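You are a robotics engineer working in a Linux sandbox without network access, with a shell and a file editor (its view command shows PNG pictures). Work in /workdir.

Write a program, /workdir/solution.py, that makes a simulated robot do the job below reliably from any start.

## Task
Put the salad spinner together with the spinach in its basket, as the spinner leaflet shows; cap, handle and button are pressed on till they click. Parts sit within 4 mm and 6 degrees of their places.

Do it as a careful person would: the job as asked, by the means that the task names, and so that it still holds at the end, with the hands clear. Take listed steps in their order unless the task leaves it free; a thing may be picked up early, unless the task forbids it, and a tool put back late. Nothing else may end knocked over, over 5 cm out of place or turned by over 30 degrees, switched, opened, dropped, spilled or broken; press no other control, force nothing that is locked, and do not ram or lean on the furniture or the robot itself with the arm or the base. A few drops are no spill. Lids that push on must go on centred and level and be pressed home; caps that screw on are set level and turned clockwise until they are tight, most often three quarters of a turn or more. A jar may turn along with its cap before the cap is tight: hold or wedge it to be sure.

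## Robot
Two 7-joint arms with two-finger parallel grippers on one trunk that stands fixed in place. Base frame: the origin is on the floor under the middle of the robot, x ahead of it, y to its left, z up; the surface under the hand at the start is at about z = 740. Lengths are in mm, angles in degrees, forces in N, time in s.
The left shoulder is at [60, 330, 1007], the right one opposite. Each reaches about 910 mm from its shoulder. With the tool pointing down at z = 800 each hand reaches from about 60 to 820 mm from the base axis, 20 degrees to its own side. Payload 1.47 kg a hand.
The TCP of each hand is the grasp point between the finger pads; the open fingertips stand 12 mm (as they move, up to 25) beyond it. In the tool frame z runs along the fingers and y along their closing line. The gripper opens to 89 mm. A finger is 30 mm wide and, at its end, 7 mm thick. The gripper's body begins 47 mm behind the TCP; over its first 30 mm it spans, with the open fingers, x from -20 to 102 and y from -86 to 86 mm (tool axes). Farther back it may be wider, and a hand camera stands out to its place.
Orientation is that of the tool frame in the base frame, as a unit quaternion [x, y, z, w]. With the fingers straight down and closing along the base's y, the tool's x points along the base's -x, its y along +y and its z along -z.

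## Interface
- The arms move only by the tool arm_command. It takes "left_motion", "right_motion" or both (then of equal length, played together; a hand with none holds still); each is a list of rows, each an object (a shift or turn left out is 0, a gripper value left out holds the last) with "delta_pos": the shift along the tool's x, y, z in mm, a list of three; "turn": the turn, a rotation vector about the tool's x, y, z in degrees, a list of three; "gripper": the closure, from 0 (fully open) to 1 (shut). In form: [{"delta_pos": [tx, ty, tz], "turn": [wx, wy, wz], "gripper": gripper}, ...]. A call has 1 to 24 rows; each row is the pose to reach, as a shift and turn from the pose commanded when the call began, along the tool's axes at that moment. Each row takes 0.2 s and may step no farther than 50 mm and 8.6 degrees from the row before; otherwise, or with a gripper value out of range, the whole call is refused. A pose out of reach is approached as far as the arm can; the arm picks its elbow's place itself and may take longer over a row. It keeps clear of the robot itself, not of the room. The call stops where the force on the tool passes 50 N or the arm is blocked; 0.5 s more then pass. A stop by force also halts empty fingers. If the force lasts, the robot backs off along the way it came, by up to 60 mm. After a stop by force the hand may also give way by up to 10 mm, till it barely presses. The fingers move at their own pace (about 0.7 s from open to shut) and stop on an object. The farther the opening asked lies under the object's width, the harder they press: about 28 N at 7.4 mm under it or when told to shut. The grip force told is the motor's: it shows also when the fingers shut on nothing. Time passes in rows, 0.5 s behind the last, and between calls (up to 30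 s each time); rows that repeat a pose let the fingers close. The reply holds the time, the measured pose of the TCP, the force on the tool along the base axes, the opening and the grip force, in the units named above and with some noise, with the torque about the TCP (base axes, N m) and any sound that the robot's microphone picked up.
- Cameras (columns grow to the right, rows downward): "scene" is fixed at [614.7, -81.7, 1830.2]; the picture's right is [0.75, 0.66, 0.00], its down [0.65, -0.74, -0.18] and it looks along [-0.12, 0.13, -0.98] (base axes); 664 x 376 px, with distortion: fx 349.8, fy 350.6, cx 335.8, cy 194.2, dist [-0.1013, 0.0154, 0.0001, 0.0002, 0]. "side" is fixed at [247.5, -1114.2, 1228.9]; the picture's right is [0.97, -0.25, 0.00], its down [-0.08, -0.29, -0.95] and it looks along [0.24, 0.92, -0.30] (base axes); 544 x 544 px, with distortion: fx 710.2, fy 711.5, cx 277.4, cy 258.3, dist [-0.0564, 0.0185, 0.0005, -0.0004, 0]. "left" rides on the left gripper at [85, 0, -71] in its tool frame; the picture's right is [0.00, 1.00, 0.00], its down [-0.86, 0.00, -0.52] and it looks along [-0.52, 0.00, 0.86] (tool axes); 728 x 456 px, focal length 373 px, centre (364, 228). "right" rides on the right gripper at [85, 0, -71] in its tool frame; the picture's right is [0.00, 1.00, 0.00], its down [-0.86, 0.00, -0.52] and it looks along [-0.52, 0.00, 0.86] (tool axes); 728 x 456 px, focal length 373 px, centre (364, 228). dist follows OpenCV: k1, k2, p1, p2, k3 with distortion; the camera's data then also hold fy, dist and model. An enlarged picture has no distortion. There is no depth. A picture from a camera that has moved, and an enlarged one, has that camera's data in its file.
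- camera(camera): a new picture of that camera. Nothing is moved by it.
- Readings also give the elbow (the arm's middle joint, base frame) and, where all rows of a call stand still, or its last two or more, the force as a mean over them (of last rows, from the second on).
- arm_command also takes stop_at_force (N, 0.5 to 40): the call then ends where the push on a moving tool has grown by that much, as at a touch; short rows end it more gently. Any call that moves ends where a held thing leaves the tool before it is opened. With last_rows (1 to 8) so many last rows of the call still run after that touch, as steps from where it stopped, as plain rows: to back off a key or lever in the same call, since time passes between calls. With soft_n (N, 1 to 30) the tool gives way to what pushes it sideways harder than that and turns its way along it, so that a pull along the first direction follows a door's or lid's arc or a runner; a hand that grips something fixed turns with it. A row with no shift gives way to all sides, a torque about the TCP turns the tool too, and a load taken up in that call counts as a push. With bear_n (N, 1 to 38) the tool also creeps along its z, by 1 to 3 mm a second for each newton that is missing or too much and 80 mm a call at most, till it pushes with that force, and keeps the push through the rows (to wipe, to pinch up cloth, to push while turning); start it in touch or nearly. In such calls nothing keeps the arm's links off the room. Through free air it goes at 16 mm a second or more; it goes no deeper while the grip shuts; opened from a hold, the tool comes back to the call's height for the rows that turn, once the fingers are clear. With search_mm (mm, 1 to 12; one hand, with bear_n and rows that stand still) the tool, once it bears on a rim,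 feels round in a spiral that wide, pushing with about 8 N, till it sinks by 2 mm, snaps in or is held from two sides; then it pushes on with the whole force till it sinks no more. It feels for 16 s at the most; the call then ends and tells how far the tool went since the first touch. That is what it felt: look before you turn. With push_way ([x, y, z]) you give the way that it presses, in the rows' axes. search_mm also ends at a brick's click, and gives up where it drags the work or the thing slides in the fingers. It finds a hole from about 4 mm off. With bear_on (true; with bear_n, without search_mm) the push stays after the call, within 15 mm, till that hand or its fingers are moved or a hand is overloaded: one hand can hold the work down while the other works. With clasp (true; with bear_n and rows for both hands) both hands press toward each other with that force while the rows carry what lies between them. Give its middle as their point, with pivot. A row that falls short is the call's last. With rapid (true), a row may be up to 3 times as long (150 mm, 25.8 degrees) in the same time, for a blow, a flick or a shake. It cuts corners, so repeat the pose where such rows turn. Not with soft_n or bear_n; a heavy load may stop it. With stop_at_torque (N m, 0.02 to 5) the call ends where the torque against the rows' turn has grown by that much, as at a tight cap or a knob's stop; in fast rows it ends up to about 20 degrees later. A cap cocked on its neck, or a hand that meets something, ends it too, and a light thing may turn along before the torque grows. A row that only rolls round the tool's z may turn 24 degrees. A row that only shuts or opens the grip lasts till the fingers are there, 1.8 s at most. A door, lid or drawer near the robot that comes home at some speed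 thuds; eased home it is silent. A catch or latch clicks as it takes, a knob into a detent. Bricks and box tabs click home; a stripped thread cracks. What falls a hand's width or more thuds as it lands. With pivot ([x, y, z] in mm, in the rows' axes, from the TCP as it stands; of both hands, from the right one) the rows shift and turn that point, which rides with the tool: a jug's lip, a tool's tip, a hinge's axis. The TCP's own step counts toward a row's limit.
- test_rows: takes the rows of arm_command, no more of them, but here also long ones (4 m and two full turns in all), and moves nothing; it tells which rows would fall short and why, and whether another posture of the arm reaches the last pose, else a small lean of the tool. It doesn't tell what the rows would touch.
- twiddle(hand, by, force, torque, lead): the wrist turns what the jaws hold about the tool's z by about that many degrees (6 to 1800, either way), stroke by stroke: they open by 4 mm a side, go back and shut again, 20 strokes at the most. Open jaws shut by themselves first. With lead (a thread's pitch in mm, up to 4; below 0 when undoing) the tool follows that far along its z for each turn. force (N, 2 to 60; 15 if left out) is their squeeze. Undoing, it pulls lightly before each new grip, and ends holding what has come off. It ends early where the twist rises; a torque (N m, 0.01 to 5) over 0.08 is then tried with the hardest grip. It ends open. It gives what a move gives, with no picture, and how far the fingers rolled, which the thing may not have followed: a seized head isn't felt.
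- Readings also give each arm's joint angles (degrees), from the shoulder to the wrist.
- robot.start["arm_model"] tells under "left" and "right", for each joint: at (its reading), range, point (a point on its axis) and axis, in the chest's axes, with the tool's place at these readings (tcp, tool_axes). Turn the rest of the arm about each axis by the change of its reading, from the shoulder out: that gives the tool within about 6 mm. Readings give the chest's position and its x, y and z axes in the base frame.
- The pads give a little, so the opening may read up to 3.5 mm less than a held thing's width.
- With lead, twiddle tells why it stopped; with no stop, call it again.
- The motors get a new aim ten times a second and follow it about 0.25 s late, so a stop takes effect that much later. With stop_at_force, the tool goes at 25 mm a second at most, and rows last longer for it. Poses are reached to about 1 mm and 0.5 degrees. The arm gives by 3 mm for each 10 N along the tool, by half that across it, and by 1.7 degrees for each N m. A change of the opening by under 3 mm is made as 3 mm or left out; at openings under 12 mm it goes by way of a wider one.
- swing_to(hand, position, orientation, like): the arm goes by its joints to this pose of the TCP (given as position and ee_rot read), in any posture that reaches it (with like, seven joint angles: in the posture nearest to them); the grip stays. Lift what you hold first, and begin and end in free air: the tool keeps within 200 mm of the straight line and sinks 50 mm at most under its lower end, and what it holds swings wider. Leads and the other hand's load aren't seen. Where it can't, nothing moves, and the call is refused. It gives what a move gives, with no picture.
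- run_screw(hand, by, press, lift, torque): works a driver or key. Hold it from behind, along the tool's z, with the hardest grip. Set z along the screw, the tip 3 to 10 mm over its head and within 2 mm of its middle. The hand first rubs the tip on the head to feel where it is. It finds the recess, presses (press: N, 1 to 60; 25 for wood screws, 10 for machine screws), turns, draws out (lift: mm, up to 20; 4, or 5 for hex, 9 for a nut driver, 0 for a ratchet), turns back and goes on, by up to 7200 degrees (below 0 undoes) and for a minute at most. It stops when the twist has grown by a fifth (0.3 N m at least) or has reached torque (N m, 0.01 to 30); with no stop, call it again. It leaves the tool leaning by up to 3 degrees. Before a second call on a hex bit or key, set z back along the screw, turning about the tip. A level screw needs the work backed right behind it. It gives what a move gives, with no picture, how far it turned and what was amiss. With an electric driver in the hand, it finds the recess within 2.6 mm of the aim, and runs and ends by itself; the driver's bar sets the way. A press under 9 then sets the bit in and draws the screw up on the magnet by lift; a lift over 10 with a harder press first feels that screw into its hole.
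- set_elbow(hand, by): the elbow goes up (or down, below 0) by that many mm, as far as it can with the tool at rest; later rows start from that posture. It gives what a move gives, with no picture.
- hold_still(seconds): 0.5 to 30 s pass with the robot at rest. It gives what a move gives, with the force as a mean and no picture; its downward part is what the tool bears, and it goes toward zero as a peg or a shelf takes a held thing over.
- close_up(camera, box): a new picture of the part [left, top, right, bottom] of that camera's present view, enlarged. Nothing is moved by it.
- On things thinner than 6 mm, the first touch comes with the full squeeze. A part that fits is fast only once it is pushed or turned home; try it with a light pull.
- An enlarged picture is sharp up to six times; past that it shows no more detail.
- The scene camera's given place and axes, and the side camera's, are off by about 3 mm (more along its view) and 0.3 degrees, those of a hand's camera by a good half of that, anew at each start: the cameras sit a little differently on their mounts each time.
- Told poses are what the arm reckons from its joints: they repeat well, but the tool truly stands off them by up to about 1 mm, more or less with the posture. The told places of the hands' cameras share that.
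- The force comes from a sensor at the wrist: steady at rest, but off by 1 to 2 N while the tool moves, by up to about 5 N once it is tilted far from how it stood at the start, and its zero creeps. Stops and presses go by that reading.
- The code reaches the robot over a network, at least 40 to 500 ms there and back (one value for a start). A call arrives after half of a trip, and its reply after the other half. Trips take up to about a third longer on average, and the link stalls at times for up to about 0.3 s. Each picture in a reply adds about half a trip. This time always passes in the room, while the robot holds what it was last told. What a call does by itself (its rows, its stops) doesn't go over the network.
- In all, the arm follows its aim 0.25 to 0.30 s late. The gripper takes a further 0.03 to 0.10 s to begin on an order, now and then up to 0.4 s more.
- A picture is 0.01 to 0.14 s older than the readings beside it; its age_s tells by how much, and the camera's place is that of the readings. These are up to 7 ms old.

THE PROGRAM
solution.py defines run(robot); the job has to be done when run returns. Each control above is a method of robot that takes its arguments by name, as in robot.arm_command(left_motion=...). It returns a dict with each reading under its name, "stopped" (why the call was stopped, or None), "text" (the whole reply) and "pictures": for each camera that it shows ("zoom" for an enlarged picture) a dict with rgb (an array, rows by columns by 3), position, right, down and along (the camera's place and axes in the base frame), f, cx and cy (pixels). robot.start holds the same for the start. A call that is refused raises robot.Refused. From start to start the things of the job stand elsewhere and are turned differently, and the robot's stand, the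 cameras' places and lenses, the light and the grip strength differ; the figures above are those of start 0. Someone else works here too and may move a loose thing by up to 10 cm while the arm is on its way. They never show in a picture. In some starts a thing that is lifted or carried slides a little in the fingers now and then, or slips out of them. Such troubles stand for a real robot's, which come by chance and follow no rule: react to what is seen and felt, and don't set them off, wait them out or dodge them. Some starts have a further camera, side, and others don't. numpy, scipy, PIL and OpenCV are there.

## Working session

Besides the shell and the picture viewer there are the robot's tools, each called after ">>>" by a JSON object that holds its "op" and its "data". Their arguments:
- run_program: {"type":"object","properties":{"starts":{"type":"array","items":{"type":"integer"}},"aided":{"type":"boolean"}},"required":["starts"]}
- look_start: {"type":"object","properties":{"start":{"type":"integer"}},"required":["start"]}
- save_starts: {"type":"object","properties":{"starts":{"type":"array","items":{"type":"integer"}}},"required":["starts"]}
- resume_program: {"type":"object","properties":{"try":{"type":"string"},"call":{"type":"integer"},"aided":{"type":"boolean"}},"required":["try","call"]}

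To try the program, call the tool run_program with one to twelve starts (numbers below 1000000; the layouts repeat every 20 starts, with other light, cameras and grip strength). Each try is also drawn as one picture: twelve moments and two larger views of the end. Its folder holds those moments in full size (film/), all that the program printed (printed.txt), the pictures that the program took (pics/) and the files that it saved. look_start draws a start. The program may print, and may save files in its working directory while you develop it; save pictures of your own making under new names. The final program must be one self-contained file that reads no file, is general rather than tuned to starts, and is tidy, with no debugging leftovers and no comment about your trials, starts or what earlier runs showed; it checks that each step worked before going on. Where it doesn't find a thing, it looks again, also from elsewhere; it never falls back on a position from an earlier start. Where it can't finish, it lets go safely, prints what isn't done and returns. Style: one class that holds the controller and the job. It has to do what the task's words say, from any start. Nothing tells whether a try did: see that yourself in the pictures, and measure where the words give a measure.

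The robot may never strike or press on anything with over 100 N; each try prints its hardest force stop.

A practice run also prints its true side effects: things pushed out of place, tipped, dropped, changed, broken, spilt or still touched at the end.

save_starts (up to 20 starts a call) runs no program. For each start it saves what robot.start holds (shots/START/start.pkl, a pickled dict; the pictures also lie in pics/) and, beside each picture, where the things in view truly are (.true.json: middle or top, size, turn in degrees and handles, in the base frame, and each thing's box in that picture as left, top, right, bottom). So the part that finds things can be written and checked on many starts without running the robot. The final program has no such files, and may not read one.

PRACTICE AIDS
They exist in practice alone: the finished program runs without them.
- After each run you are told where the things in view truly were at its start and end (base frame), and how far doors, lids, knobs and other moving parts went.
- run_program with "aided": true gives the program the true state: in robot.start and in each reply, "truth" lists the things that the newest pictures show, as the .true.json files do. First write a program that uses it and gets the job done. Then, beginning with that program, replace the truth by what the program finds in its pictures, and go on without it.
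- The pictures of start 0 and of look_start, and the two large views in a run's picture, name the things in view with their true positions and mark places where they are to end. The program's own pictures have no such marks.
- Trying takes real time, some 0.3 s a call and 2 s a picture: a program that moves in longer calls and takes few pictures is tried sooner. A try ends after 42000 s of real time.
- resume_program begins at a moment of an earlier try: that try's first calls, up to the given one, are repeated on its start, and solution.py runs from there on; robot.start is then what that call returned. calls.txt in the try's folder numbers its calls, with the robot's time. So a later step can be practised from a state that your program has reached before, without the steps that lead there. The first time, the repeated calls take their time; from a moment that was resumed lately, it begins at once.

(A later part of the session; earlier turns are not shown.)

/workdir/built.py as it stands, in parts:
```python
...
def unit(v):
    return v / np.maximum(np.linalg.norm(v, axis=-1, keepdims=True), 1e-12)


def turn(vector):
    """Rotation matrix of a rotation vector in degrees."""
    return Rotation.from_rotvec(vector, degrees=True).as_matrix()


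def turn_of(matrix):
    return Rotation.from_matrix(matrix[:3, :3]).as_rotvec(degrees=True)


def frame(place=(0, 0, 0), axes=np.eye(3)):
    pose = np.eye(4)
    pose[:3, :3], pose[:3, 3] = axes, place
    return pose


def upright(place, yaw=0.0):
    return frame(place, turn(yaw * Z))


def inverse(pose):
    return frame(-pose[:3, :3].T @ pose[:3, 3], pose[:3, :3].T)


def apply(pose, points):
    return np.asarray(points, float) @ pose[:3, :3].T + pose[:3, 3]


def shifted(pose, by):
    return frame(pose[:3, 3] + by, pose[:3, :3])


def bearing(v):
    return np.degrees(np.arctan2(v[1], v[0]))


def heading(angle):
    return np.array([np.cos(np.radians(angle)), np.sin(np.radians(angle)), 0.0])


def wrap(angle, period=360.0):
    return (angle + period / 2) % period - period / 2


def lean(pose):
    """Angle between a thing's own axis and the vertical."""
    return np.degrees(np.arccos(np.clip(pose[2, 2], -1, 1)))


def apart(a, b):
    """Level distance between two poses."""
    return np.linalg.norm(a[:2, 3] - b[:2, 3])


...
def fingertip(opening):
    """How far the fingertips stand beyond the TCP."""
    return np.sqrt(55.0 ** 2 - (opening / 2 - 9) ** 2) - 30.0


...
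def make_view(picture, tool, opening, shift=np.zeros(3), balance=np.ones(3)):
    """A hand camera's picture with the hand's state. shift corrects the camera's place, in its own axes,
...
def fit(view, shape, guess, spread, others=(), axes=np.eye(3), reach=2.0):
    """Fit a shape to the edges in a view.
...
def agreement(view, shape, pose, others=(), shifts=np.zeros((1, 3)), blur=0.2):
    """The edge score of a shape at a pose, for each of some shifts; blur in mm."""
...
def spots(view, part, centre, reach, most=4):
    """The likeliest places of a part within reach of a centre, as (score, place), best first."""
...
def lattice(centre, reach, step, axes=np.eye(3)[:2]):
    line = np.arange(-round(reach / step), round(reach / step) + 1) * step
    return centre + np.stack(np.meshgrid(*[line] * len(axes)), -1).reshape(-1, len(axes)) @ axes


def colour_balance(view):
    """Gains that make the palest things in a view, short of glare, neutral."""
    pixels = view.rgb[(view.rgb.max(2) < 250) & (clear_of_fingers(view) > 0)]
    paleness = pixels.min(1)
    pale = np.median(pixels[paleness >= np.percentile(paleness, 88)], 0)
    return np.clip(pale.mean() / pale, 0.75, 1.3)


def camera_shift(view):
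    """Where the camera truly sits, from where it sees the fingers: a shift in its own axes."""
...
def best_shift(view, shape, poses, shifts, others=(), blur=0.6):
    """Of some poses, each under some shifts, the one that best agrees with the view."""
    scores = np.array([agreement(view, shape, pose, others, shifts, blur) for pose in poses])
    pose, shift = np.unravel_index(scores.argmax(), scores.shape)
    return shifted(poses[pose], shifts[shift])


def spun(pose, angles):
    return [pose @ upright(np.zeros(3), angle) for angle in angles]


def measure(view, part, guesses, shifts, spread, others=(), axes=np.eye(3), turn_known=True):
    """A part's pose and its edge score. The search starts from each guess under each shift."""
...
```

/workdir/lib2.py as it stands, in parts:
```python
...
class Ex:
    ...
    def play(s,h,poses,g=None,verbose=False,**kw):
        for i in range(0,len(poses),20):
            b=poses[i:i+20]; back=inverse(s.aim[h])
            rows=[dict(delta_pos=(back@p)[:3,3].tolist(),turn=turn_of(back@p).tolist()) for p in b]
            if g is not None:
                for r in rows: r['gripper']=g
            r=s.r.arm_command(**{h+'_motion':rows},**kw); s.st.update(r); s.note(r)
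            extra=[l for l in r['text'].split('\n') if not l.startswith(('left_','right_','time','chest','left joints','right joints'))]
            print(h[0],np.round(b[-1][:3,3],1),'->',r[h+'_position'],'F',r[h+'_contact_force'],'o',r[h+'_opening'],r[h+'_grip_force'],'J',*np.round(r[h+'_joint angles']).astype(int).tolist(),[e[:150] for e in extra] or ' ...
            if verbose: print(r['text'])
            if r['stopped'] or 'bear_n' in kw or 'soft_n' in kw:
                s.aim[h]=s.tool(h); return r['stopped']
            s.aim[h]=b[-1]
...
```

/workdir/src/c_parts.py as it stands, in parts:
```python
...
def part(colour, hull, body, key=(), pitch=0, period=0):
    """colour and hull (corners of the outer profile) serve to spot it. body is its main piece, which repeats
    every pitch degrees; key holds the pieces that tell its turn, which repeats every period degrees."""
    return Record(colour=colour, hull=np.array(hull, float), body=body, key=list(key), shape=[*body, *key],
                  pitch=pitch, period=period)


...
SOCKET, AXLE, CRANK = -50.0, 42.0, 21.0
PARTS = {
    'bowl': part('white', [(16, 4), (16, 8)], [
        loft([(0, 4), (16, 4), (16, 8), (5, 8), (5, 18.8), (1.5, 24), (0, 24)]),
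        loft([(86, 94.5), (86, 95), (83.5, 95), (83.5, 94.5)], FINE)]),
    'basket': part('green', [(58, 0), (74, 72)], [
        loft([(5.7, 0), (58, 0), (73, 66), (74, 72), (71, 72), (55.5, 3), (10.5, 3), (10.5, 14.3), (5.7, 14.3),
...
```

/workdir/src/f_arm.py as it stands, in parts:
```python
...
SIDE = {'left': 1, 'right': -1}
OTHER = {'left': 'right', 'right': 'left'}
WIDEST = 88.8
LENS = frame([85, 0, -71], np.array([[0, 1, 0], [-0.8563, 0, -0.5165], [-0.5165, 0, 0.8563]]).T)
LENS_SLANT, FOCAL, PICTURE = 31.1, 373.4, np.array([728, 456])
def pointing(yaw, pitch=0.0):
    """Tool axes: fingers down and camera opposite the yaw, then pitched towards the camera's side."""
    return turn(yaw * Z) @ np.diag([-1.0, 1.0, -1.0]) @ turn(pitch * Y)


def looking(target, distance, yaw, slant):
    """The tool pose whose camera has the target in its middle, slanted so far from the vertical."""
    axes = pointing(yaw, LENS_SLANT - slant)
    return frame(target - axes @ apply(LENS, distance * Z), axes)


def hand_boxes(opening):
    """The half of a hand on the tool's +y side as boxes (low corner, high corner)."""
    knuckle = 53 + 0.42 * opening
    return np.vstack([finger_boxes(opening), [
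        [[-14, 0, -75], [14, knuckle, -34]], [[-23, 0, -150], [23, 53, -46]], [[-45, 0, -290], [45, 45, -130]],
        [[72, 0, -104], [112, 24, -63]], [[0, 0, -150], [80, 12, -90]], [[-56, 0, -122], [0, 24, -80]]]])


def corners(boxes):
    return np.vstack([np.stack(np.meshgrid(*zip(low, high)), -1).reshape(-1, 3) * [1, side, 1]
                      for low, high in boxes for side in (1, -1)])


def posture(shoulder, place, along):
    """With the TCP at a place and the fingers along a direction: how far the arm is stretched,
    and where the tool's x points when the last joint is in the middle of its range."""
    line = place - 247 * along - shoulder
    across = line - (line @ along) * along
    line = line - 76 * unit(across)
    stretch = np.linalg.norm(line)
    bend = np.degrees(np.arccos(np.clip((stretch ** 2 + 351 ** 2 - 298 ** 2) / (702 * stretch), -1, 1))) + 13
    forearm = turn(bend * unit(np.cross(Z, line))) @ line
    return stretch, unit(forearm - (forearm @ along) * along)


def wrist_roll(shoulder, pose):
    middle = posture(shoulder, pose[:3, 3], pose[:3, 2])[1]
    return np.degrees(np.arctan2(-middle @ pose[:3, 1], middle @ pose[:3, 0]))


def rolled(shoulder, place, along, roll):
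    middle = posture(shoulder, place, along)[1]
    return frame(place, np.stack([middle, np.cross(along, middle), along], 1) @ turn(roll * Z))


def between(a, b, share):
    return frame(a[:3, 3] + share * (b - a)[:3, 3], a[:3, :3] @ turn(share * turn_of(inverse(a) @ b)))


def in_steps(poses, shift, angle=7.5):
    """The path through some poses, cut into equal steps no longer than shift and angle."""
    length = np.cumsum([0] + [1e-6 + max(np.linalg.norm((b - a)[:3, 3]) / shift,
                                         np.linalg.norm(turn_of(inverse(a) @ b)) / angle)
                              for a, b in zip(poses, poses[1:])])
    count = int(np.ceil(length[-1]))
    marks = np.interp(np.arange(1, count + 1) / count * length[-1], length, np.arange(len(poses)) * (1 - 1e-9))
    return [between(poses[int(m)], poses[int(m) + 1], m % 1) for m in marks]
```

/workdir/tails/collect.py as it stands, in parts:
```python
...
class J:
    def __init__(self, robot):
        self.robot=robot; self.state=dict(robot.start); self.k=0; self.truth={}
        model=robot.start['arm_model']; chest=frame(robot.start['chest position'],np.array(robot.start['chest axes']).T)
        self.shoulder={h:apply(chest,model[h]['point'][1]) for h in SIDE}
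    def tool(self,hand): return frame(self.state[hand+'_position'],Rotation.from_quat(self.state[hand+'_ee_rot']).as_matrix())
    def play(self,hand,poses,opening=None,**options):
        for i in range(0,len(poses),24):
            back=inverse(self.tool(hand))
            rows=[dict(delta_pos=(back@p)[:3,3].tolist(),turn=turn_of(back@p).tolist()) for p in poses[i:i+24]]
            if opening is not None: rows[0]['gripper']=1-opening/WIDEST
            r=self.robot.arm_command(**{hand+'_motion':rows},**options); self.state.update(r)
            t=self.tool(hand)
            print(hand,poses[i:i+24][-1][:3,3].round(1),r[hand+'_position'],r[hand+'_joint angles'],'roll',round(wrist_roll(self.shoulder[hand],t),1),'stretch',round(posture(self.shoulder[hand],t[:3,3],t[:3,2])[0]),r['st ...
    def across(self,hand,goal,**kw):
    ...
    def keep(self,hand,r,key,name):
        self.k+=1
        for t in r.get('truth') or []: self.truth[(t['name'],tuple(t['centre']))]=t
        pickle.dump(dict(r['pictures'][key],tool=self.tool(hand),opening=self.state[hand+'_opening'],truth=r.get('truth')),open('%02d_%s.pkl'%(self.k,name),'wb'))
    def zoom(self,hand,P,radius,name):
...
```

View /workdir/v.png

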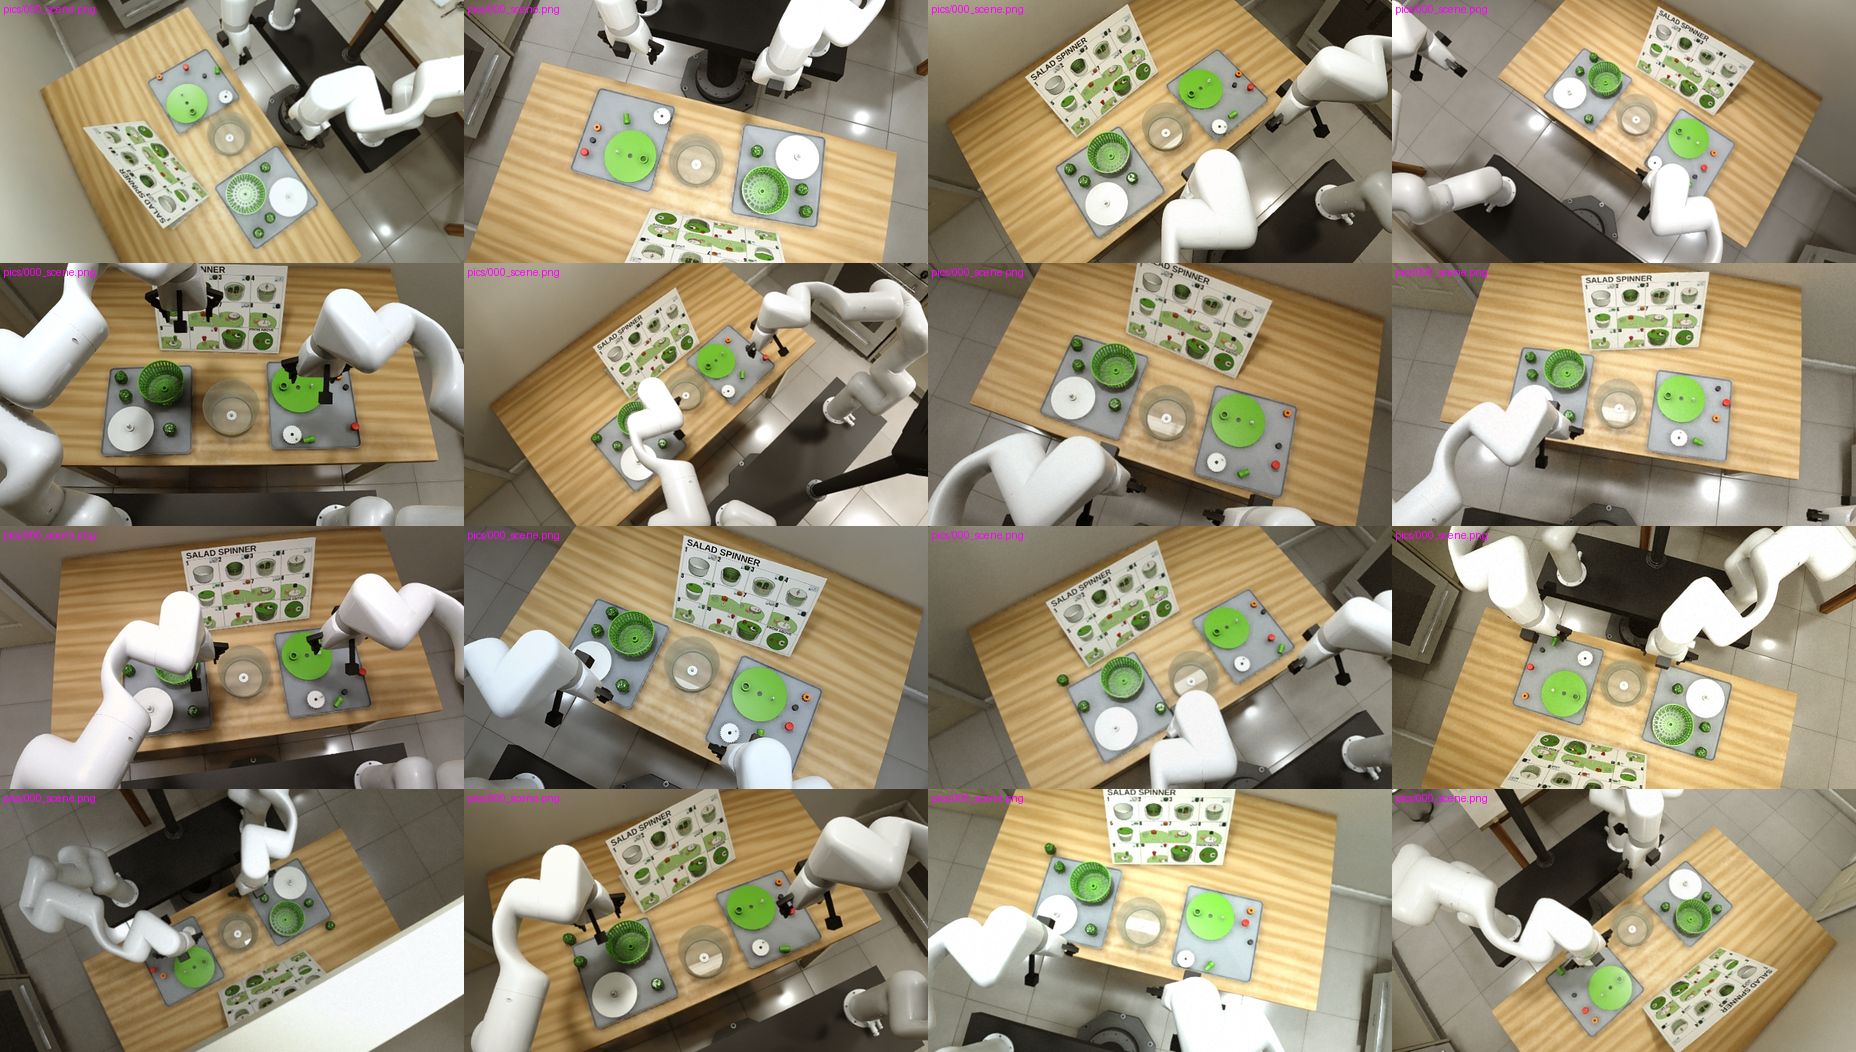

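```bash
cd /workdir && python3 - <<'E'
import re
p='src/f_arm.py'; s=open(p).read()
s=s.replace('''        [[-14, 0, -75], [14, knuckle, -34]], [[-23, 0, -150], [23, 53, -46]], [[-45, 0, -290], [45, 45, -130]],
        [[72, 0, -104], [112, 24, -63]], [[0, 0, -150], [80, 12, -90]], [[-56, 0, -122], [0, 24, -80]]]])


def corners(boxes):
    return np.vstack([np.stack(np.meshgrid(*zip(low, high)), -1).reshape(-1, 3) * [1, side, 1]
                      for low, high in boxes for side in (1, -1)])
''','''        [[-14, 0, -43], [14, knuckle - 11, -34]], [[-14, 0, -75], [14, knuckle, -43]],
        [[-23, 0, -150], [23, 53, -46]], [[-45, 0, -290], [45, 45, -130]],
        [[72, 0, -104], [112, 24, -63]], [[0, 0, -150], [80, 12, -90]], [[-56, 0, -122], [0, 24, -80]]]])


def hand_points(opening):
    """Points all over a hand's surface, in the tool frame."""
    points = []
    for low, high in hand_boxes(opening):
        counts = np.ceil((high - low) / (3 if high[2] > -20 else 7)).astype(int)
        index = np.indices(counts + 1).reshape(3, -1).T
        points.append((low + index / counts * (high - low))[((index == 0) | (index == counts)).any(1)])
    return np.vstack([half * [1, side, 1] for half in points for side in (1, -1)])
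''')
s=s.replace('''    """With the TCP at a place and the fingers along a direction: how far the arm is stretched,
    and where the tool's x points when the last joint is in the middle of its range."""''','''    """With the TCP at a place and the fingers along a direction: how far the arm is stretched, where the
    tool's x points when the last joint is in the middle of its range, and how far the wrist is bent."""''')
s=s.replace('''    forearm = turn(bend * unit(np.cross(Z, line))) @ line
    return stretch, unit(forearm - (forearm @ along) * along)
''','''    forearm = turn(bend * unit(np.cross(Z, line))) @ unit(line)
    return stretch, unit(forearm - (forearm @ along) * along), np.degrees(np.arccos(forearm @ along))
''')
s=s.replace('''def between(a, b, share):''','''def strain(shoulder, pose):
    """How awkward a pose is for an arm: 0 if it is easy, 100 or more if it is not to be had."""
    stretch, _, bend = posture(shoulder, pose[:3, 3], pose[:3, 2])
    return (np.interp(stretch, [150, 190, 590, 634, 640], [100, 0, 0, 5, 100])
            + np.interp(abs(wrist_roll(shoulder, pose)), [135, 162, 170], [0, 3, 100])
            + np.interp(bend, [15, 25, 45], [100, 10, 0]))


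def gap(a, b):
    """Distance and angle between two poses."""
    return np.linalg.norm((b - a)[:3, 3]), np.linalg.norm(turn_of(inverse(a) @ b))


def between(a, b, share):''')
s=s.replace('''    length = np.cumsum([0] + [1e-6 + max(np.linalg.norm((b - a)[:3, 3]) / shift,
                                         np.linalg.norm(turn_of(inverse(a) @ b)) / angle)
                              for a, b in zip(poses, poses[1:])])
    count = int(np.ceil(length[-1]))
''','''    length = np.cumsum([0] + [1e-6 + max(np.divide(gap(a, b), (shift, angle))) for a, b in zip(poses, poses[1:])])
    count = int(np.ceil(length[-1]))
''')
open(p,'w').write(s)
p='src/c_parts.py'; s=open(p).read()
s=s.replace('''    return Record(colour=colour, hull=np.array(hull, float), body=body, key=list(key), shape=[*body, *key],
                  pitch=pitch, period=period)
''','''    points = np.vstack([piece.points for piece in (*body, *key)])
    return Record(colour=colour, hull=np.array(hull, float), body=body, key=list(key), shape=[*body, *key],
                  pitch=pitch, period=period, radius=np.hypot(*points.T[:2]).max(), height=points[:, 2].max(),
                  cloud=points[np.unique(np.round(points / 1.5), axis=0, return_index=True)[1]])
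''')
open(p,'w').write(s)
E
cat > src/g_plan.py <<'E'


# ------------------------------------------------------------------ the plan

TABLE, TRAY, LID_YAW = 740.0, 744.0, -90.0
FROM_ABOVE, FROM_ANY_SIDE = (0, 12, -12, 24, -24), (0, 12, -12, 24, -24, 90, 75, -75, -90)


def step(name, base, seat, width, low, middle, at=0.0, every=15, pitches=FROM_ABOVE, mark=(), click=False):
    """A part and its seat in the frame of the part that carries it; mark is what shows that seat.

    The fingers take it where it is so wide, so far out along its x, between the heights low and middle
    and above; they may come at a yaw of every so many degrees and at the given pitches."""
    return Record(name=name, part=PARTS[name], base=base, seat=np.array(seat, float), width=width, low=low,
                  middle=middle, at=at, every=every, pitches=pitches, mark=mark, click=click,
                  pose=None, seated=False)


def leaflet_steps():
    lid, wheel = PARTS['lid'], PARTS['wheel']
    return [
        step('basket', 'bowl', (0, 0, 8), 21, 4.5, 10, pitches=[0]),
        *(step('spinach', 'basket', 33 * heading(angle) + 3 * Z, 40, 18, 27, pitches=(*FROM_ABOVE, 34, -34))
          for angle in (0, 120, 240)),
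        step('disc', 'basket', (0, 0, 66), 8, 25, 32, every=90),
        step('lid', 'disc', (0, 0, 15), 29, 11.5, 19, at=SOCKET, every=180),
        step('gear', 'disc', (0, 0, 25), 24, 7.5, 12, pitches=FROM_ANY_SIDE, mark=PARTS['disc'].key),
        step('wheel', 'lid', (AXLE, 0, 10), 7, 15, 20, at=CRANK, mark=lid.key[1:]),
        step('cap', 'wheel', (0, 0, 15), 19, 7.5, 11.5, pitches=FROM_ANY_SIDE, mark=wheel.shape, click=True),
        step('handle', 'wheel', (CRANK, 0, 14), 23, 17.5, 27.5, pitches=FROM_ANY_SIDE, mark=wheel.shape, click=True),
        step('button', 'lid', (SOCKET, 0, 8), 26, 21.5, 25, pitches=FROM_ANY_SIDE, mark=lid.key[:1], click=True)]


def grips(thing):
    """The ways to hold a part, as (pitch, tool pose in the part's frame). No pad reaches below thing.low."""
    room = thing.middle - thing.low
    for pitch in thing.pitches:
        c, s, _ = np.abs(heading(pitch))
        deep = room / (c + s) if c > s else 4.2
        aside = np.sign(pitch) * np.clip(15.5 - (room - deep * c) / (s + 1e-9), 0, 13)
        for yaw in range(0, 360, thing.every):
            axes = pointing(yaw + 90, pitch)
            yield pitch, frame([thing.at, 0, thing.middle] + axes @ [aside, 0, deep - fingertip(thing.width)], axes)


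def lying(part, place, yaw):
    """The pose of a part that lies on its side with its middle over a place and its head towards a yaw."""
    tilts = [turn(yaw * Z) @ turn(tilt * Y) for tilt in np.arange(72, 92, 2)]
    depths = [-((part.cloud - part.height / 2 * Z) @ axes[2]).min() for axes in tilts]
    axes = tilts[np.argmin(depths)]
    return frame(place + min(depths) * Z - axes @ (part.height / 2 * Z), axes)


def middle_of(thing):
    return apply(thing.pose, thing.part.height / 2 * Z)


CELL, AREA = 2.0, np.array([600, 900])


def cells(points):
    """Where points fall in a map of heights that covers the table."""
    return tuple(np.clip(np.round(points[..., :2] / CELL + [0, AREA[1] / 2]).astype(int), 0, AREA - 1).T)


def widened(heights, margin):
    size = 2 * round(margin / CELL) + 1
    return cv2.dilate(heights, cv2.getStructuringElement(cv2.MORPH_ELLIPSE, (size, size)))


def sunk(heights, points):
    """How deep the deepest of some points lies in a map of heights."""
    return (heights[cells(points)] - points[:, 2]).max()
E
cat > src/h_job.py <<'E'


# ------------------------------------------------------------------- the job

class SpinnerJob:
    """Finds the parts with the hand cameras and puts them together. Troubles are raised as RuntimeError."""

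    def __init__(self, robot):
        self.robot, self.state = robot, dict(robot.start)
        chest = frame(self.state['chest position'], np.transpose(self.state['chest axes']))
        self.shoulder = {hand: apply(chest, self.state['arm_model'][hand]['point'][1]) for hand in SIDE}
        self.lens = {hand: {} for hand in SIDE}
        self.bowl = Record(name='bowl', part=PARTS['bowl'], pose=None, seated=True)
        self.steps = leaflet_steps()
        self.things = [self.bowl, *self.steps]
        self.named = {thing.name: thing for thing in self.things}
        self.ground = np.full(AREA, TRAY, np.float32)
        self.held, self.clicks, self.shunned = None, 0, []

    # ---- moving

    def tool(self, hand):
        return frame(self.state[hand + '_position'], Rotation.from_quat(self.state[hand + '_ee_rot']).as_matrix())

    def opening(self, hand):
        return self.state[hand + '_opening']

    def command(self, hand, rows, **options):
        """Play some rows. Returns why they were stopped, or None."""
        try:
            reply = self.robot.arm_command(**{hand + '_motion': rows}, **options)
        except self.robot.Refused as refusal:
            raise RuntimeError(f'a move was refused: {refusal}') from None
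        self.state.update(reply)
        self.clicks += any(word in str(reply.get('heard')) for word in ('snap', 'click'))
        if self.held and self.held.hand == hand:
            self.held.thing.pose = self.tool(hand) @ inverse(self.held.grip)
        return reply['stopped']

    def follow(self, hand, path, pace, **options):
        """Go through some poses at so many mm a row. Returns why the hand was stopped, or None."""
        path = in_steps([self.tool(hand), *path], pace)
        for first in range(0, len(path), 20):
            shifts = [inverse(self.tool(hand)) @ pose for pose in path[first:first + 20]]
            rows = [{'delta_pos': shift[:3, 3].tolist(), 'turn': turn_of(shift).tolist()} for shift in shifts]
            stopped = self.command(hand, rows, **options)
            self.check_hold()
            if stopped:
                return stopped
        return None

    def move(self, hand, *path, pace=20):
        stopped = self.follow(hand, path, pace)
        if stopped:
            raise RuntimeError(f'the {hand} arm was stopped: {stopped}')

    def feel(self, hand, goal, pace=2.5, force=3):
        """Go gently towards a pose, till the hand touches something. Returns how far above it the hand is."""
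        self.follow(hand, [goal], pace, stop_at_force=force)
        return self.tool(hand)[2, 3] - goal[2, 3]

    def rise(self, hand, by):
        self.move(hand, shifted(self.tool(hand), by * Z), pace=10)

    def bear(self, hand, force, **options):
        """Push straight down with a force."""
        way = -self.tool(hand)[2, :3]
        self.command(hand, [{'delta_pos': [0, 0, 0]}] * 8, bear_n=force, push_way=way.tolist(), **options)

    def set_fingers(self, hand, opening):
        if abs(opening - self.opening(hand)) > 1.5:
            self.command(hand, [{'gripper': float(np.clip(1 - opening / WIDEST, 0, 1))}])

    def relief(self, but=None):
        """A map of the heights of all that is known to be on the table."""
        heights = self.ground.copy()
        for thing in self.things:
            if thing.pose is not None and thing is not but:
                points = apply(thing.pose, thing.part.cloud)
                np.maximum.at(heights, cells(points), points[:, 2])
        return heights

    def overhead(self, hand, poses):
        """These poses, raised as far as the hand and its load need to pass over everything."""
        load = self.held.thing if self.held and self.held.hand == hand else None
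        points = hand_points(self.opening(hand))
        if load:
            points = np.vstack([points, apply(inverse(self.held.grip), load.part.cloud[::7])])
        tallest = max(thing.pose[2, 3] + thing.part.height for thing in self.things
                      if thing.seated and thing.pose is not None) if self.bowl.pose is not None else TABLE + 200
        heights = np.maximum(widened(self.relief(but=load), 15), tallest) + 18
        return [shifted(pose, max(0, sunk(heights, apply(pose, points))) * Z) for pose in poses]

    def crossing(self, hand, goal):
        """Poses from the hand's to a goal, with the wrist turning the way round that its last joint allows."""
        start, shoulder = self.tool(hand), self.shoulder[hand]
        joint = -SIDE[hand] * self.state[hand + '_joint angles'][6]
        skew = wrap(joint - wrist_roll(shoulder, start))
        last = np.clip(wrap(wrist_roll(shoulder, goal) + skew), -172, 172)
        poses = [(start + share * (goal - start), joint + share * (last - joint)) for share in np.linspace(0, 1, 25)]
        return [rolled(shoulder, pose[:3, 3], unit(pose[:3, 2]), roll - skew) for pose, roll in poses]

    def travel(self, hand, goal, opening=None):
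        """Rise above everything, cross over, and come down gently on a pose."""
        for _ in range(3):
            path = self.overhead(hand, self.crossing(hand, goal))
            if path[0][2, 3] > self.tool(hand)[2, 3] + 3:
                self.move(hand, path[0])
            self.move(hand, *path[1:], pace=35)
            distance, angle = gap(self.tool(hand), self.overhead(hand, [goal])[0])
            if distance < 8 and angle < 4:
                break
        else:
            self.shunned.append(goal)
            raise RuntimeError(f'the {hand} arm cannot reach its goal')
        if opening is not None:
            self.set_fingers(hand, opening)
        if self.tool(hand)[2, 3] > goal[2, 3] + 3 and self.feel(hand, goal, pace=5, force=6) > 4:
            self.shunned.append(goal)
            raise RuntimeError(f'something is in the way of the {hand} hand')

    def effort(self, hand, pose):
        """How awkward a pose is, counting against it that it has failed before."""
        failed = sum(distance < 150 and angle < 20 for distance, angle in (gap(pose, bad) for bad in self.shunned))
        return strain(self.shoulder[hand], pose) + 8 * failed

    def look_at(self, hand, place, distance, slant=0):
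        """Bring a hand's camera over a place, with the wrist turned as little as need be."""
        roll = wrist_roll(self.shoulder[hand], self.tool(hand))
        poses = [looking(place, distance, yaw, slant) for yaw in range(0, 360, 30)]
        self.travel(hand, min(poses, key=lambda pose: self.effort(hand, pose) + strain(self.shoulder[hand], shifted(
            pose, 30 * Z)) + abs(wrist_roll(self.shoulder[hand], pose) - roll) / 90), WIDEST)

    def post(self, hand):
        """Where an idle hand waits, with its camera on the spinner."""
        return looking(self.bowl.pose[:3, 3] + 70 * Z, 450, -90 * SIDE[hand], 55)

    def hand_for(self, place):
        """The hand on the side of a place; the other one is sent to its post."""
        hand = 'left' if place[1] > self.bowl.pose[1, 3] else 'right'
        self.park(OTHER[hand])
        return hand

    def park(self, hand):
        if gap(self.tool(hand), self.post(hand))[0] > 25:
            self.travel(hand, self.post(hand), WIDEST)

    # ---- seeing

    def photo(self, hand):
        picture = self.robot.camera(camera=hand)['pictures'][hand]
        return make_view(picture, self.tool(hand), self.opening(hand), **self.lens[hand])

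    def zoom(self, hand, place, radius):
        """An enlarged view of what lies within a radius of a place."""
        local = apply(inverse(self.tool(hand) @ LENS), place)
        scale = FOCAL / max(local[2], 30)
        half = PICTURE / 2 * np.clip(2 * radius * scale / PICTURE[1], 1 / 6, 1)
        middle = np.clip(scale * local[:2] + PICTURE / 2, half, PICTURE - half)
        box = np.round([*(middle - half), *(middle + half)]).astype(int).tolist()
        picture = self.robot.close_up(camera=hand, box=box)['pictures']['zoom']
        return make_view(picture, self.tool(hand), self.opening(hand), **self.lens[hand])

    def covering(self, thing):
        """The shapes and poses of what may hide a thing on the spinner."""
        load = self.held.thing if self.held else None
        return [(other.part.shape, other.pose) for other in self.things
                if other is not thing and other.name != 'spinach' and (other.seated or other is load)]

    def survey(self):
        """Look down on the table with both hands: fix the cameras, and find the bowl, the parts and the leaflet."""
        views = {}
        for hand in SIDE:
            self.travel(hand, looking(np.array([520, 260 * SIDE[hand], TRAY]), 430, 180, 0), WIDEST)
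            picture = self.robot.camera(camera=hand)['pictures'][hand]
            raw = make_view(picture, self.tool(hand), self.opening(hand))
            self.lens[hand] = {'shift': camera_shift(raw), 'balance': colour_balance(raw)}
            views[hand] = make_view(picture, self.tool(hand), self.opening(hand), **self.lens[hand])
        if not self.search(self.bowl, views, np.array([520, 0, TABLE]), 330):
            raise RuntimeError('the bowl is not to be seen')
        self.bowl.pose = upright([*self.bowl.pose[:2, 3], TABLE], LID_YAW)
        self.fence(self.bowl.pose[0, 3] + 155)
        for thing in self.steps:
            self.search(thing, views, np.array([520, 0, TRAY]), 650)
        self.fence(max([self.bowl.pose[0, 3] + 155] + [
            thing.pose[0, 3] + thing.part.radius + 15 for thing in self.steps
            if thing.pose is not None and abs(thing.pose[1, 3] - self.bowl.pose[1, 3]) < 290]))

    def fence(self, foot):
        """Keep out of the slope behind the bowl on which the leaflet stands."""
        x, y = np.indices(AREA) * CELL
        behind = np.abs(y - AREA[1] * CELL / 2 - self.bowl.pose[1, 3]) < 285
        self.ground = np.float32(np.clip(TABLE + 1.4 * (x - foot) * behind, TRAY, TABLE + 275))

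    def search(self, thing, views, centre, reach):
        """Look for a thing in wide views, and make sure of each likely spot in an enlarged one."""
        found = [(score, place, hand) for hand, view in views.items()
                 for score, place in spots(view, thing.part, centre, reach, most=7)
                 if score > 0.22 and self.room_for(thing, place)]
        for _, place, hand in sorted(found, key=lambda spot: -spot[0])[:4]:
            pose = self.identify(thing, hand, place)
            if pose is not None:
                thing.pose = pose
                return True
        return False

    def room_for(self, thing, place):
        """Whether a place is neither on the leaflet nor that of another thing."""
        return self.ground[cells(place)] < TRAY + 40 and all(
            np.linalg.norm((middle_of(other) - place)[:2]) > min(other.part.radius, thing.part.radius)
            for other in self.things if other is not thing and other.pose is not None)

    def identify(self, thing, hand, place):
        """The pose of a thing that rests at a place, or None if it is not there."""
        part = thing.part
        view = self.zoom(hand, place + part.height / 2 * Z, part.radius + 25)
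        score, place = max(spots(view, part, place, 10, most=1), default=(0, place), key=lambda spot: spot[0])
        if thing.name == 'spinach':
            return upright(place) if score > 0.5 else None
        if thing.name == 'handle':
            guesses = [lying(part, place, yaw) for yaw in range(0, 360, 15)]
            pose, score = measure(view, part, guesses, lattice(np.zeros(3), 6, 1), [2, 2, 1, 2, 2, 8])
        else:
            pose, score = measure(view, part, [upright(place)], lattice(np.zeros(3), 4, 1),
                                  [2, 2, 1, 0.3, 0.3, 5 * bool(part.period)], turn_known=False)
        return pose if score > 0.52 else None

    def inspect(self, hand, thing, reach=7):
        """Measure a thing near where it is thought to be. Returns whether it is there."""
        part, others = thing.part, self.covering(thing)
        view = self.zoom(hand, middle_of(thing), part.radius + part.height / 3 + reach + 5)
        if thing.name == 'spinach':
            score, place = max(spots(view, part, thing.pose[:3, 3], reach + 4, most=1), key=lambda spot: spot[0])
            pose = upright(place)
        else:
            tilt = 2 if lean(thing.pose) > 5 else 0.5
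            pose, score = measure(view, part, [thing.pose], lattice(np.zeros(3), reach, 1),
                                  [2, 2, 1, tilt, tilt, 5 * bool(part.period or tilt > 1)], others)
        if score > 0.4:
            thing.pose = pose
        return score > 0.4

    def find(self, thing):
        """Look for a loose part where it was last, then all over the table. Returns the hand that is to take it."""
        x, y = self.bowl.pose[:2, 3]
        places = [np.array([x + dx, y + side * dy, TRAY]) for dx, dy in ((-30, 270), (90, 430), (-130, 120))
                  for side in (1, -1)]
        if thing.pose is not None:
            last = np.array([*middle_of(thing)[:2], TRAY])
            places = [last, *sorted(places, key=lambda place: np.linalg.norm(place - last))]
        for place in places:
            hand = self.hand_for(place)
            self.look_at(hand, place, 400)
            view = self.photo(hand)
            if self.search(thing, {hand: view}, place, 40) or self.search(thing, {hand: view}, place, 330):
                self.review(thing, hand, view)
                return self.hand_for(middle_of(thing))
        raise RuntimeError(f'the {thing.name} is not to be seen')

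    def review(self, thing, hand, view):
        """Follow up those of a thing's neighbours that are no longer where they were."""
        for other in self.steps:
            if other is not thing and not other.seated and other.pose is not None and apart(other.pose, thing.pose) < 220:
                place = np.array([*middle_of(other)[:2], TRAY])
                if max((score for score, _ in spots(view, other.part, place, 5, most=1)), default=1) < 0.2:
                    self.search(other, {hand: view}, place, 120)

    def watch_spinner(self, hand):
        """See with a hand's camera whether the spinner has been moved, and follow it. Returns whether it has."""
        top = [thing for thing in self.things if thing.seated and thing.part.radius > 50][-1]
        before = top.pose
        if self.inspect(hand, top) and apart(top.pose, before) < 5:
            top.pose = before
            return False
        top.pose = before
        for _, place in spots(self.photo(hand), top.part, before[:3, 3], 130, most=3):
            view = self.zoom(hand, place + top.part.height / 2 * Z, top.part.radius + 25)
            pose, score = measure(view, top.part, [frame(place, before[:3, :3])], lattice(np.zeros(3), 9, 1),
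                                  [3, 3, 0.5, 0, 0, 5 * bool(top.part.period)], self.covering(top), turn_known=False)
            if score > 0.4:
                self.shift_spinner(top, pose)
                return True
        raise RuntimeError('the spinner is not to be seen')

    def shift_spinner(self, thing, pose):
        """Move all seated parts along with one of them that is now seen at a pose."""
        yaw = bearing(thing.pose[:3, 0])
        yaw += wrap(bearing(pose[:3, 0]) - yaw, thing.part.period) if thing.part.period else 0
        change = upright([*pose[:2, 3], thing.pose[2, 3]], yaw) @ inverse(thing.pose)
        for other in self.things:
            if other.seated:
                other.pose = change @ other.pose

    # ---- planning

    def seat_of(self, thing):
        return self.named[thing.base].pose @ frame(thing.seat)

    def crowding(self, but, opening):
        """A function that rates how close a hand at a pose comes to the things on the table."""
        heights, points = self.relief(but), hand_points(opening)
        layers = [(widened(heights, margin), cost) for margin, cost in ((0, 100), (2, 8), (6, 3), (12, 1))]
        return lambda pose: sum(cost for layer, cost in layers if sunk(layer, apply(pose, points)) > 0.5)

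    def placings(self, thing, grip):
        """The tool poses that put a part, held in some way, on its seat."""
        if thing.name == 'spinach':
            grip = frame(Z * thing.middle + Z * np.linalg.norm(grip[:3, 3] - Z * thing.middle), pointing(0))
        return [pose @ grip for pose in spun(self.seat_of(thing), range(0, 360, thing.part.period or 15))]

    def rater(self, hand, thing):
        """A function that gives the cost of working at a tool pose with a part."""
        crowding, known = self.crowding(thing, thing.width + 9), {}

        def rate(pose):
            key = (np.round(pose, 2) + 0.0).tobytes()
            if key not in known:
                high = posture(self.shoulder[hand], np.array([*pose[:2, 3], TABLE + 180]), pose[:3, 2])[0]
                cost = self.effort(hand, pose) + 100 * (high > 646)
                known[key] = cost + (crowding(pose) if cost < 100 else 0)
            return known[key]
        return rate

    def plan(self, hand, thing):
        """The best way to hold a part, for taking it as it lies and for putting it on its seat."""
        rate, options = self.rater(hand, thing), []
        for pitch, grip in grips(thing):
            take = thing.pose @ grip
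            slant = 180 - lean(take)
            if slant < 40 and abs(take[2, 1]) < 0.3 and rate(take) < 100:
                roll = wrist_roll(self.shoulder[hand], take)
                cost = min(rate(put) + abs(wrist_roll(self.shoulder[hand], put) - roll) / 180
                           for put in self.placings(thing, grip))
                options.append((cost + rate(take) + slant / 5 + 8 * abs(take[2, 1]) + 3 * (pitch < -45), grip))
        cost, grip = min(options, key=lambda option: option[0], default=(100, None))
        if cost >= 100:
            raise RuntimeError(f'there is no way to take the {thing.name}')
        return grip

    # ---- handling

    def check_hold(self):
        """Raise if the part that should be in the fingers is not."""
        if self.held:
            hand, thing = self.held.hand, self.held.thing
            if self.state[hand + '_grip_force'] < 1 or not -4 < self.opening(hand) - thing.width < 2.5:
                self.held = None
                raise RuntimeError(f'the {thing.name} is not in the fingers')

    def take(self, hand, thing):
        grip = self.plan(hand, thing)
        top = apply(thing.pose, thing.part.cloud)[:, 2].max()
        goal = thing.pose @ grip
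        lift = (top + 15 - apply(goal, fingertip(thing.width) * Z)[2]) * Z
        self.travel(hand, shifted(goal, lift), thing.width + 9)
        if not self.inspect(hand, thing):
            raise RuntimeError(f'the {thing.name} is no longer where it was')
        goal = thing.pose @ grip
        self.move(hand, shifted(goal, lift - 4 * Z), pace=4)
        short = self.feel(hand, goal)
        if short > 3:
            self.shunned.append(goal)
            raise RuntimeError(f'the fingers cannot get down to the {thing.name}')
        self.set_fingers(hand, thing.width - 3.3 if thing.name == 'spinach' else 0)
        self.held = Record(hand=hand, thing=thing, grip=inverse(thing.pose) @ self.tool(hand))
        self.check_hold()
        self.rise(hand, 20)

    def measure_hold(self):
        """See how the part sits in the fingers."""
        hand, thing = self.held.hand, self.held.thing
        if thing.name == 'spinach':
            return
        axes = self.tool(hand)[:3, :3]
        view = self.zoom(hand, middle_of(thing), thing.part.radius + thing.part.height / 3 + 10)
        spin = 4 * (thing.name in ('lid', 'gear', 'wheel'))
        pose, score = measure(view, thing.part, [thing.pose], lattice(np.zeros(3), 4, 0.8, axes.T[:2]),
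                              [2, 1, 1, 1, 2, spin], axes=axes)
        if score > 0.3:
            thing.pose, self.held.grip = pose, inverse(pose) @ self.tool(hand)

    def placing(self):
        hand, thing = self.held.hand, self.held.thing
        rate, now = self.rater(hand, thing), self.tool(hand)
        return min(self.placings(thing, self.held.grip), key=lambda put: rate(put) + gap(now, put)[1] / 60)

    def sight_seat(self, hand, thing):
        """Measure a seat with the camera of the hand that holds its part. Returns whether it is seen."""
        base, seat = self.named[thing.base], self.seat_of(thing)
        view = self.zoom(hand, seat[:3, 3] + 8 * Z, 45)
        others = [*self.covering(base), (base.part.shape, base.pose)]
        guess = best_shift(view, thing.mark, [base.pose], lattice(np.zeros(3), 6, 0.75), others, blur=0.4)
        pose = fit(view, thing.mark, guess, [2, 2, 0.4, 0, 0, 4 * (thing.base != 'lid')], self.covering(base))
        if agreement(view, thing.mark, pose, self.covering(base))[0] < 0.35:
            return False
        base.pose = upright([*pose[:2, 3], base.pose[2, 3]], bearing(pose[:3, 0]))
        return True

    def put(self):
        hand, thing = self.held.hand, self.held.thing
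        for _ in range(4):
            put = self.placing()
            if thing.mark:
                ahead = put[:3, 0] * [1, 1, 0]
                self.travel(hand, shifted(put, 40 * Z - ahead * (50 - (self.seat_of(thing) - put)[:3, 3] @ ahead)))
            else:
                self.travel(hand, self.overhead(hand, [put])[0])
            self.measure_hold()
            if thing.mark and self.sight_seat(hand, thing) or not self.watch_spinner(OTHER[hand]):
                break
            self.park(OTHER[hand])
        else:
            raise RuntimeError('the spinner does not stay where it is')
        put = min(self.placings(thing, self.held.grip), key=lambda pose: gap(pose, put)[1])
        height = self.tool(hand)[2, 3] - put[2, 3]
        self.move(hand, shifted(put, (height - 3) * Z), pace=12)
        self.move(hand, shifted(put, (height - 8) * Z), pace=3)
        if height > 45 and self.feel(hand, shifted(put, 28 * Z), pace=5, force=5) > 4:
            raise RuntimeError(f'something is in the way of the {thing.name}')
        self.insert(hand, thing, put)
        self.held = None
        self.set_fingers(hand, thing.width + (6 if thing.name == 'spinach' else 9))
        self.rise(hand, 30)

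    def insert(self, hand, thing, put):
        """Lower a held part onto its seat; if it catches, let it slide in, then feel for the way in."""
        allowed = 12 if thing.name == 'spinach' else 3.5
        self.feel(hand, shifted(put, -6 * Z), pace=2)
        for options in ({'soft_n': 1}, {'search_mm': 4}):
            if self.tool(hand)[2, 3] - put[2, 3] > allowed:
                self.bear(hand, 7, **options)
                self.bear(hand, 1, soft_n=1)
                self.check_hold()
        if self.tool(hand)[2, 3] - put[2, 3] > allowed:
            self.rise(hand, 25)
            raise RuntimeError(f'the {thing.name} does not go onto its seat')

    def verify(self, hand, thing):
        """See whether a part sits on its seat, and count it to the spinner if it does."""
        seat = self.seat_of(thing)
        if thing.name != 'spinach':
            self.look_at(hand, middle_of(thing), 190 + 1.3 * thing.part.radius, slant=15)
            if not self.inspect(hand, thing, reach=5):
                raise RuntimeError(f'the {thing.name} is not to be seen on its seat')
            if apart(thing.pose, seat) > 4.5 or lean(thing.pose) > 4:
                raise RuntimeError(f'the {thing.name} sits askew')
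        yaw = bearing(seat[:3, 0])
        yaw += wrap(bearing(thing.pose[:3, 0]) - yaw, thing.part.period) if thing.part.period else 0
        thing.pose, thing.seated = upright([*thing.pose[:2, 3], seat[2, 3]], yaw), True

    def assemble(self, thing):
        if not self.held:
            if not thing.mark and thing.name != 'spinach':
                self.gauge_base(thing)
            self.take(self.find(thing), thing)
        hand, thing.clicks = self.held.hand, self.clicks
        self.put()
        self.verify(hand, thing)

    def gauge_base(self, thing):
        """Measure a seat that its part will hide, with the hand that is going to bring the part."""
        base = self.named[thing.base]
        hand = self.hand_for(middle_of(thing) if thing.pose is not None else self.bowl.pose[:3, 3])
        self.look_at(hand, middle_of(base), 320, slant=10)
        if not self.inspect(hand, base):
            self.watch_spinner(hand)

    def press(self, thing):
        """Press a part down with the shut fingers, harder and harder, till it clicks."""
        if self.clicks > thing.clicks:
            return
        hand = self.hand_for(thing.pose[:3, 3])
        self.look_at(hand, middle_of(thing), 200, slant=15)
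        if not self.inspect(hand, thing):
            self.watch_spinner(OTHER[hand])
            raise RuntimeError(f'the {thing.name} is no longer where it was')
        place = apply(thing.pose, thing.part.height * Z) + fingertip(0) * Z
        roll = wrist_roll(self.shoulder[hand], self.tool(hand))
        goal = min((frame(place, pointing(yaw)) for yaw in range(0, 360, 30)),
                   key=lambda pose: self.effort(hand, pose) + abs(wrist_roll(self.shoulder[hand], pose) - roll) / 90)
        self.travel(hand, shifted(goal, 20 * Z), 0)
        self.move(hand, shifted(goal, 12 * Z), pace=3)
        if not 2 < self.feel(hand, shifted(goal, -6 * Z), pace=2) < 10:
            raise RuntimeError(f'the {thing.name} is not felt where it is seen')
        forces = []
        for force in (8, 14, 20, 26, 32, 38):
            if self.clicks == thing.clicks:
                self.bear(hand, force, soft_n=1)
                forces.append(force)
        for force in (*forces[-2::-1], 1):
            self.bear(hand, force, soft_n=1)
        self.rise(hand, 25)
        if self.clicks == thing.clicks:
            raise RuntimeError(f'the {thing.name} does not click')

    # ---- the whole job

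    def persist(self, action, *arguments):
        """Do something, and try again when there is trouble."""
        for tries_left in range(5, -1, -1):
            try:
                return action(*arguments)
            except RuntimeError as trouble:
                if not tries_left:
                    raise
                print(f'Trying again: {trouble}.')

    def withdraw(self):
        if self.held:
            hand = self.held.hand
            self.held = None
            self.set_fingers(hand, WIDEST)
        if self.bowl.pose is not None:
            for hand in SIDE:
                self.park(hand)

    def run(self):
        try:
            self.persist(self.survey)
            for thing in self.steps:
                self.persist(self.assemble, thing)
                if thing.click:
                    self.persist(self.press, thing)
            print('The salad spinner is together.')
        except RuntimeError as trouble:
            print(f'Stopped because {trouble}. Not in place:', ', '.join(t.name for t in self.steps if not t.seated))
        self.withdraw()


def run(robot):
    SpinnerJob(robot).run()
E
grep -n "heard" runs/014_start10/printed.txt | head -3; grep -rn "heard" runs/014_start10/calls.txt | head -3; python3 -c "
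import pickle; d=pickle.load(open('shots/0/start.pkl','rb')); print(d.keys())"; grep -n "stopped\|Stopped" runs/014_start10/printed.txt | head -3; grep -n "'reads\|would" runs/015_start100/printed.txt | head -2
```

```text
145:r [571.9 -55.2 893.4] -> [571.1, -55.5, 892.2] F [0.4, -0.4, 27.6] o 0.0 22.0 J 46 26 -20 98 10 57 -69 ['heard: snap']
198:r [569.7 -74.2 913.9] -> [569.3, -74.2, 912.9] F [-1.0, -0.3, 20.0] o 0.0 22.3 J 27 21 -1 98 1 60 26 ['heard: snap']
238:r [578.  34. 890.] -> [578.3, 33.7, 890.0] F [0.3, 0.3, -0.2] o 0.0 20.6 J 26 36 13 79 -8 65 -50 ['heard: thud']
dict_keys(['stopped', 'text', 'time', 'left_position', 'left_ee_rot', 'left_contact_force', 'left_ft_torque', 'left_opening', 'left_grip_force', 'left_joint angles', 'left_elbow', 'right_position', 'right_ee_rot', 'right_contact_force', 'right_ft_torque', 'right_opening', 'right_grip_force', 'right_joint angles', 'right_elbow', 'chest position', 'chest axes', 'pictures', 'arm_model'])
14:l [571. -12. 770.] -> [571.4, -12.5, 776.7] F [-0.2, -0.2, 0.4] o 20.5 28.6 J 36 41 -3 91 3 48 -108 ["stopped in row 17 (left hand): the force on the tool changed by as much as was asked; the commanded pose now lies on the row's line, as far along as t"]
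34:l [571. -13. 855.] -> [571.2, -12.6, 864.0] F [0.2, 0.0, 0.5] o 7.9 28.1 J 38 34 -6 88 4 59 -58 ["stopped in row 11 (left hand): the force on the tool changed by as much as was asked; the commanded pose now lies on the row's line, as far along as t"]
59:r [570.1  37.6 856.6] -> [570.8, 37.4, 866.4] F [0.5, -0.3, 0.1] o 28.1 28.0 J 58 40 -31 82 22 63 24 ["stopped in row 15 (right hand): the force on the tool changed by as much as was asked; the commanded pose now lies on the row's line, as far along as "]
7:{'stopped': None, 'text': "right hand would fall short: row 2, 3 (row 2: the arm would meet the robot's body; short by 379.0 mm and 0.0 degrees; another posture of the arm reaches the last pose)", 'right hand would fall short': "row 2, 3 (row 2: the arm would meet the robot's body; short by 379.0 mm and 0.0 degrees; another posture of the arm reaches the last pose)", 'truth': [{'name': 'spinner bowl', 'centre': [584.0, 96.0, 788.0], 'size': [172.0, 172.0, 95.0], 'yaw': -92.0, 'tilt': 0, 'foot_top_z': [740.0, 835.0]}, {'name': 'spinner basket', 'centre': [614.0, 298.0, 780.0], 'size': [148.0, 148.0, 72.0], 'yaw': -90.0, 'tilt': 0, 'foot_top_z': [744.0, 816.0]}, {'name': 'bunch of fresh spinach', 'centre': [659.0, 424.0, 764.0], 'size': [40.0, 40.0, 40.0], 'yaw': 21.0, 'tilt': 0, 'foot_top_z': [744.0, 784.0]}, {'name': 'bunch of fresh spinach', 'centre': [588.0, 425.0, 764.0], 'size': [40.0, 40.0, 40.0], 'yaw': -30.0, 'tilt': 0, 'foot_top_z': [744.0, 784.0]}, {'name': 'bunch of fresh spinach', 'centre': [449.0, 229.0, 764.0], 'size': [40.0, 40.0, 40.0], 'yaw': -46.0, 'tilt': 0, 'foot_top_z': [744.0, 784.0]}, {'name': 'drive disc', 'centre': [480.0, 402.0, 765.0], 'size': [150.0, 150.0, 43.0], 'yaw': -90.0, 'tilt': 0, 'foot_top_z': [744.0, 787.0]}, {'name': 'spinner lid',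 'centre': [601.0, -148.0, 760.0], 'size': [178.0, 174.0, 33.0], 'yaw': -90.0, 'tilt': 0, 'foot_top_z': [744.0, 777.0]}, {'name': 'small gear', 'centre': [545.0, -300.0, 752.0], 'size': [23.0, 23.0, 16.0], 'yaw': 61.0, 'tilt': 0, 'foot_top_z': [744.0, 760.0]}, {'name': 'crank wheel', 'centre': [459.0, -154.0, 757.0], 'size': [58.0, 58.0, 27.0], 'yaw': -159.0, 'tilt': 0, 'foot_top_z': [744.0, 771.0]}, {'name': 'axle cap', 'centre': [655.0, -282.0, 751.0], 'size': [19.0, 19.0, 15.0], 'yaw': 177.0, 'tilt': 0, 'foot_top_z': [744.0, 759.0]}, {'name': 'crank handle', 'centre': [411.0, -278.0, 755.0], 'size': [23.0, 23.0, 36.0], 'yaw': -115.0, 'tilt': 84, 'foot_top_z': [742.0, 768.0]}, {'name': 'brake button', 'centre': [459.0, -322.0, 759.0], 'size': [26.0, 26.0, 30.0], 'yaw': 1.0, 'tilt': 0, 'foot_top_z': [744.0, 774.0]}, {'name': 'grey tray', 'centre': [548.0, 350.0, 745.0], 'size': [290.0, 310.0, 11.0], 'yaw': -90.0, 'tilt': 0, 'foot_top_z': [740.0, 751.0]}, {'name': 'grey tray', 'centre': [548.0, -190.0, 745.0], 'size': [290.0, 310.0, 11.0], 'yaw': -90.0, 'tilt': 0, 'foot_top_z': [740.0, 751.0]}, {'name': 'spinner leaflet', 'centre': [843.0, 119.0, 873.0], 'size': [420.0, 193.0, 265.0], 'yaw': -84.0, 'tilt': 0, 'foot_top_z': [740.0, 1005.0]}], 'pictures': {}}
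```

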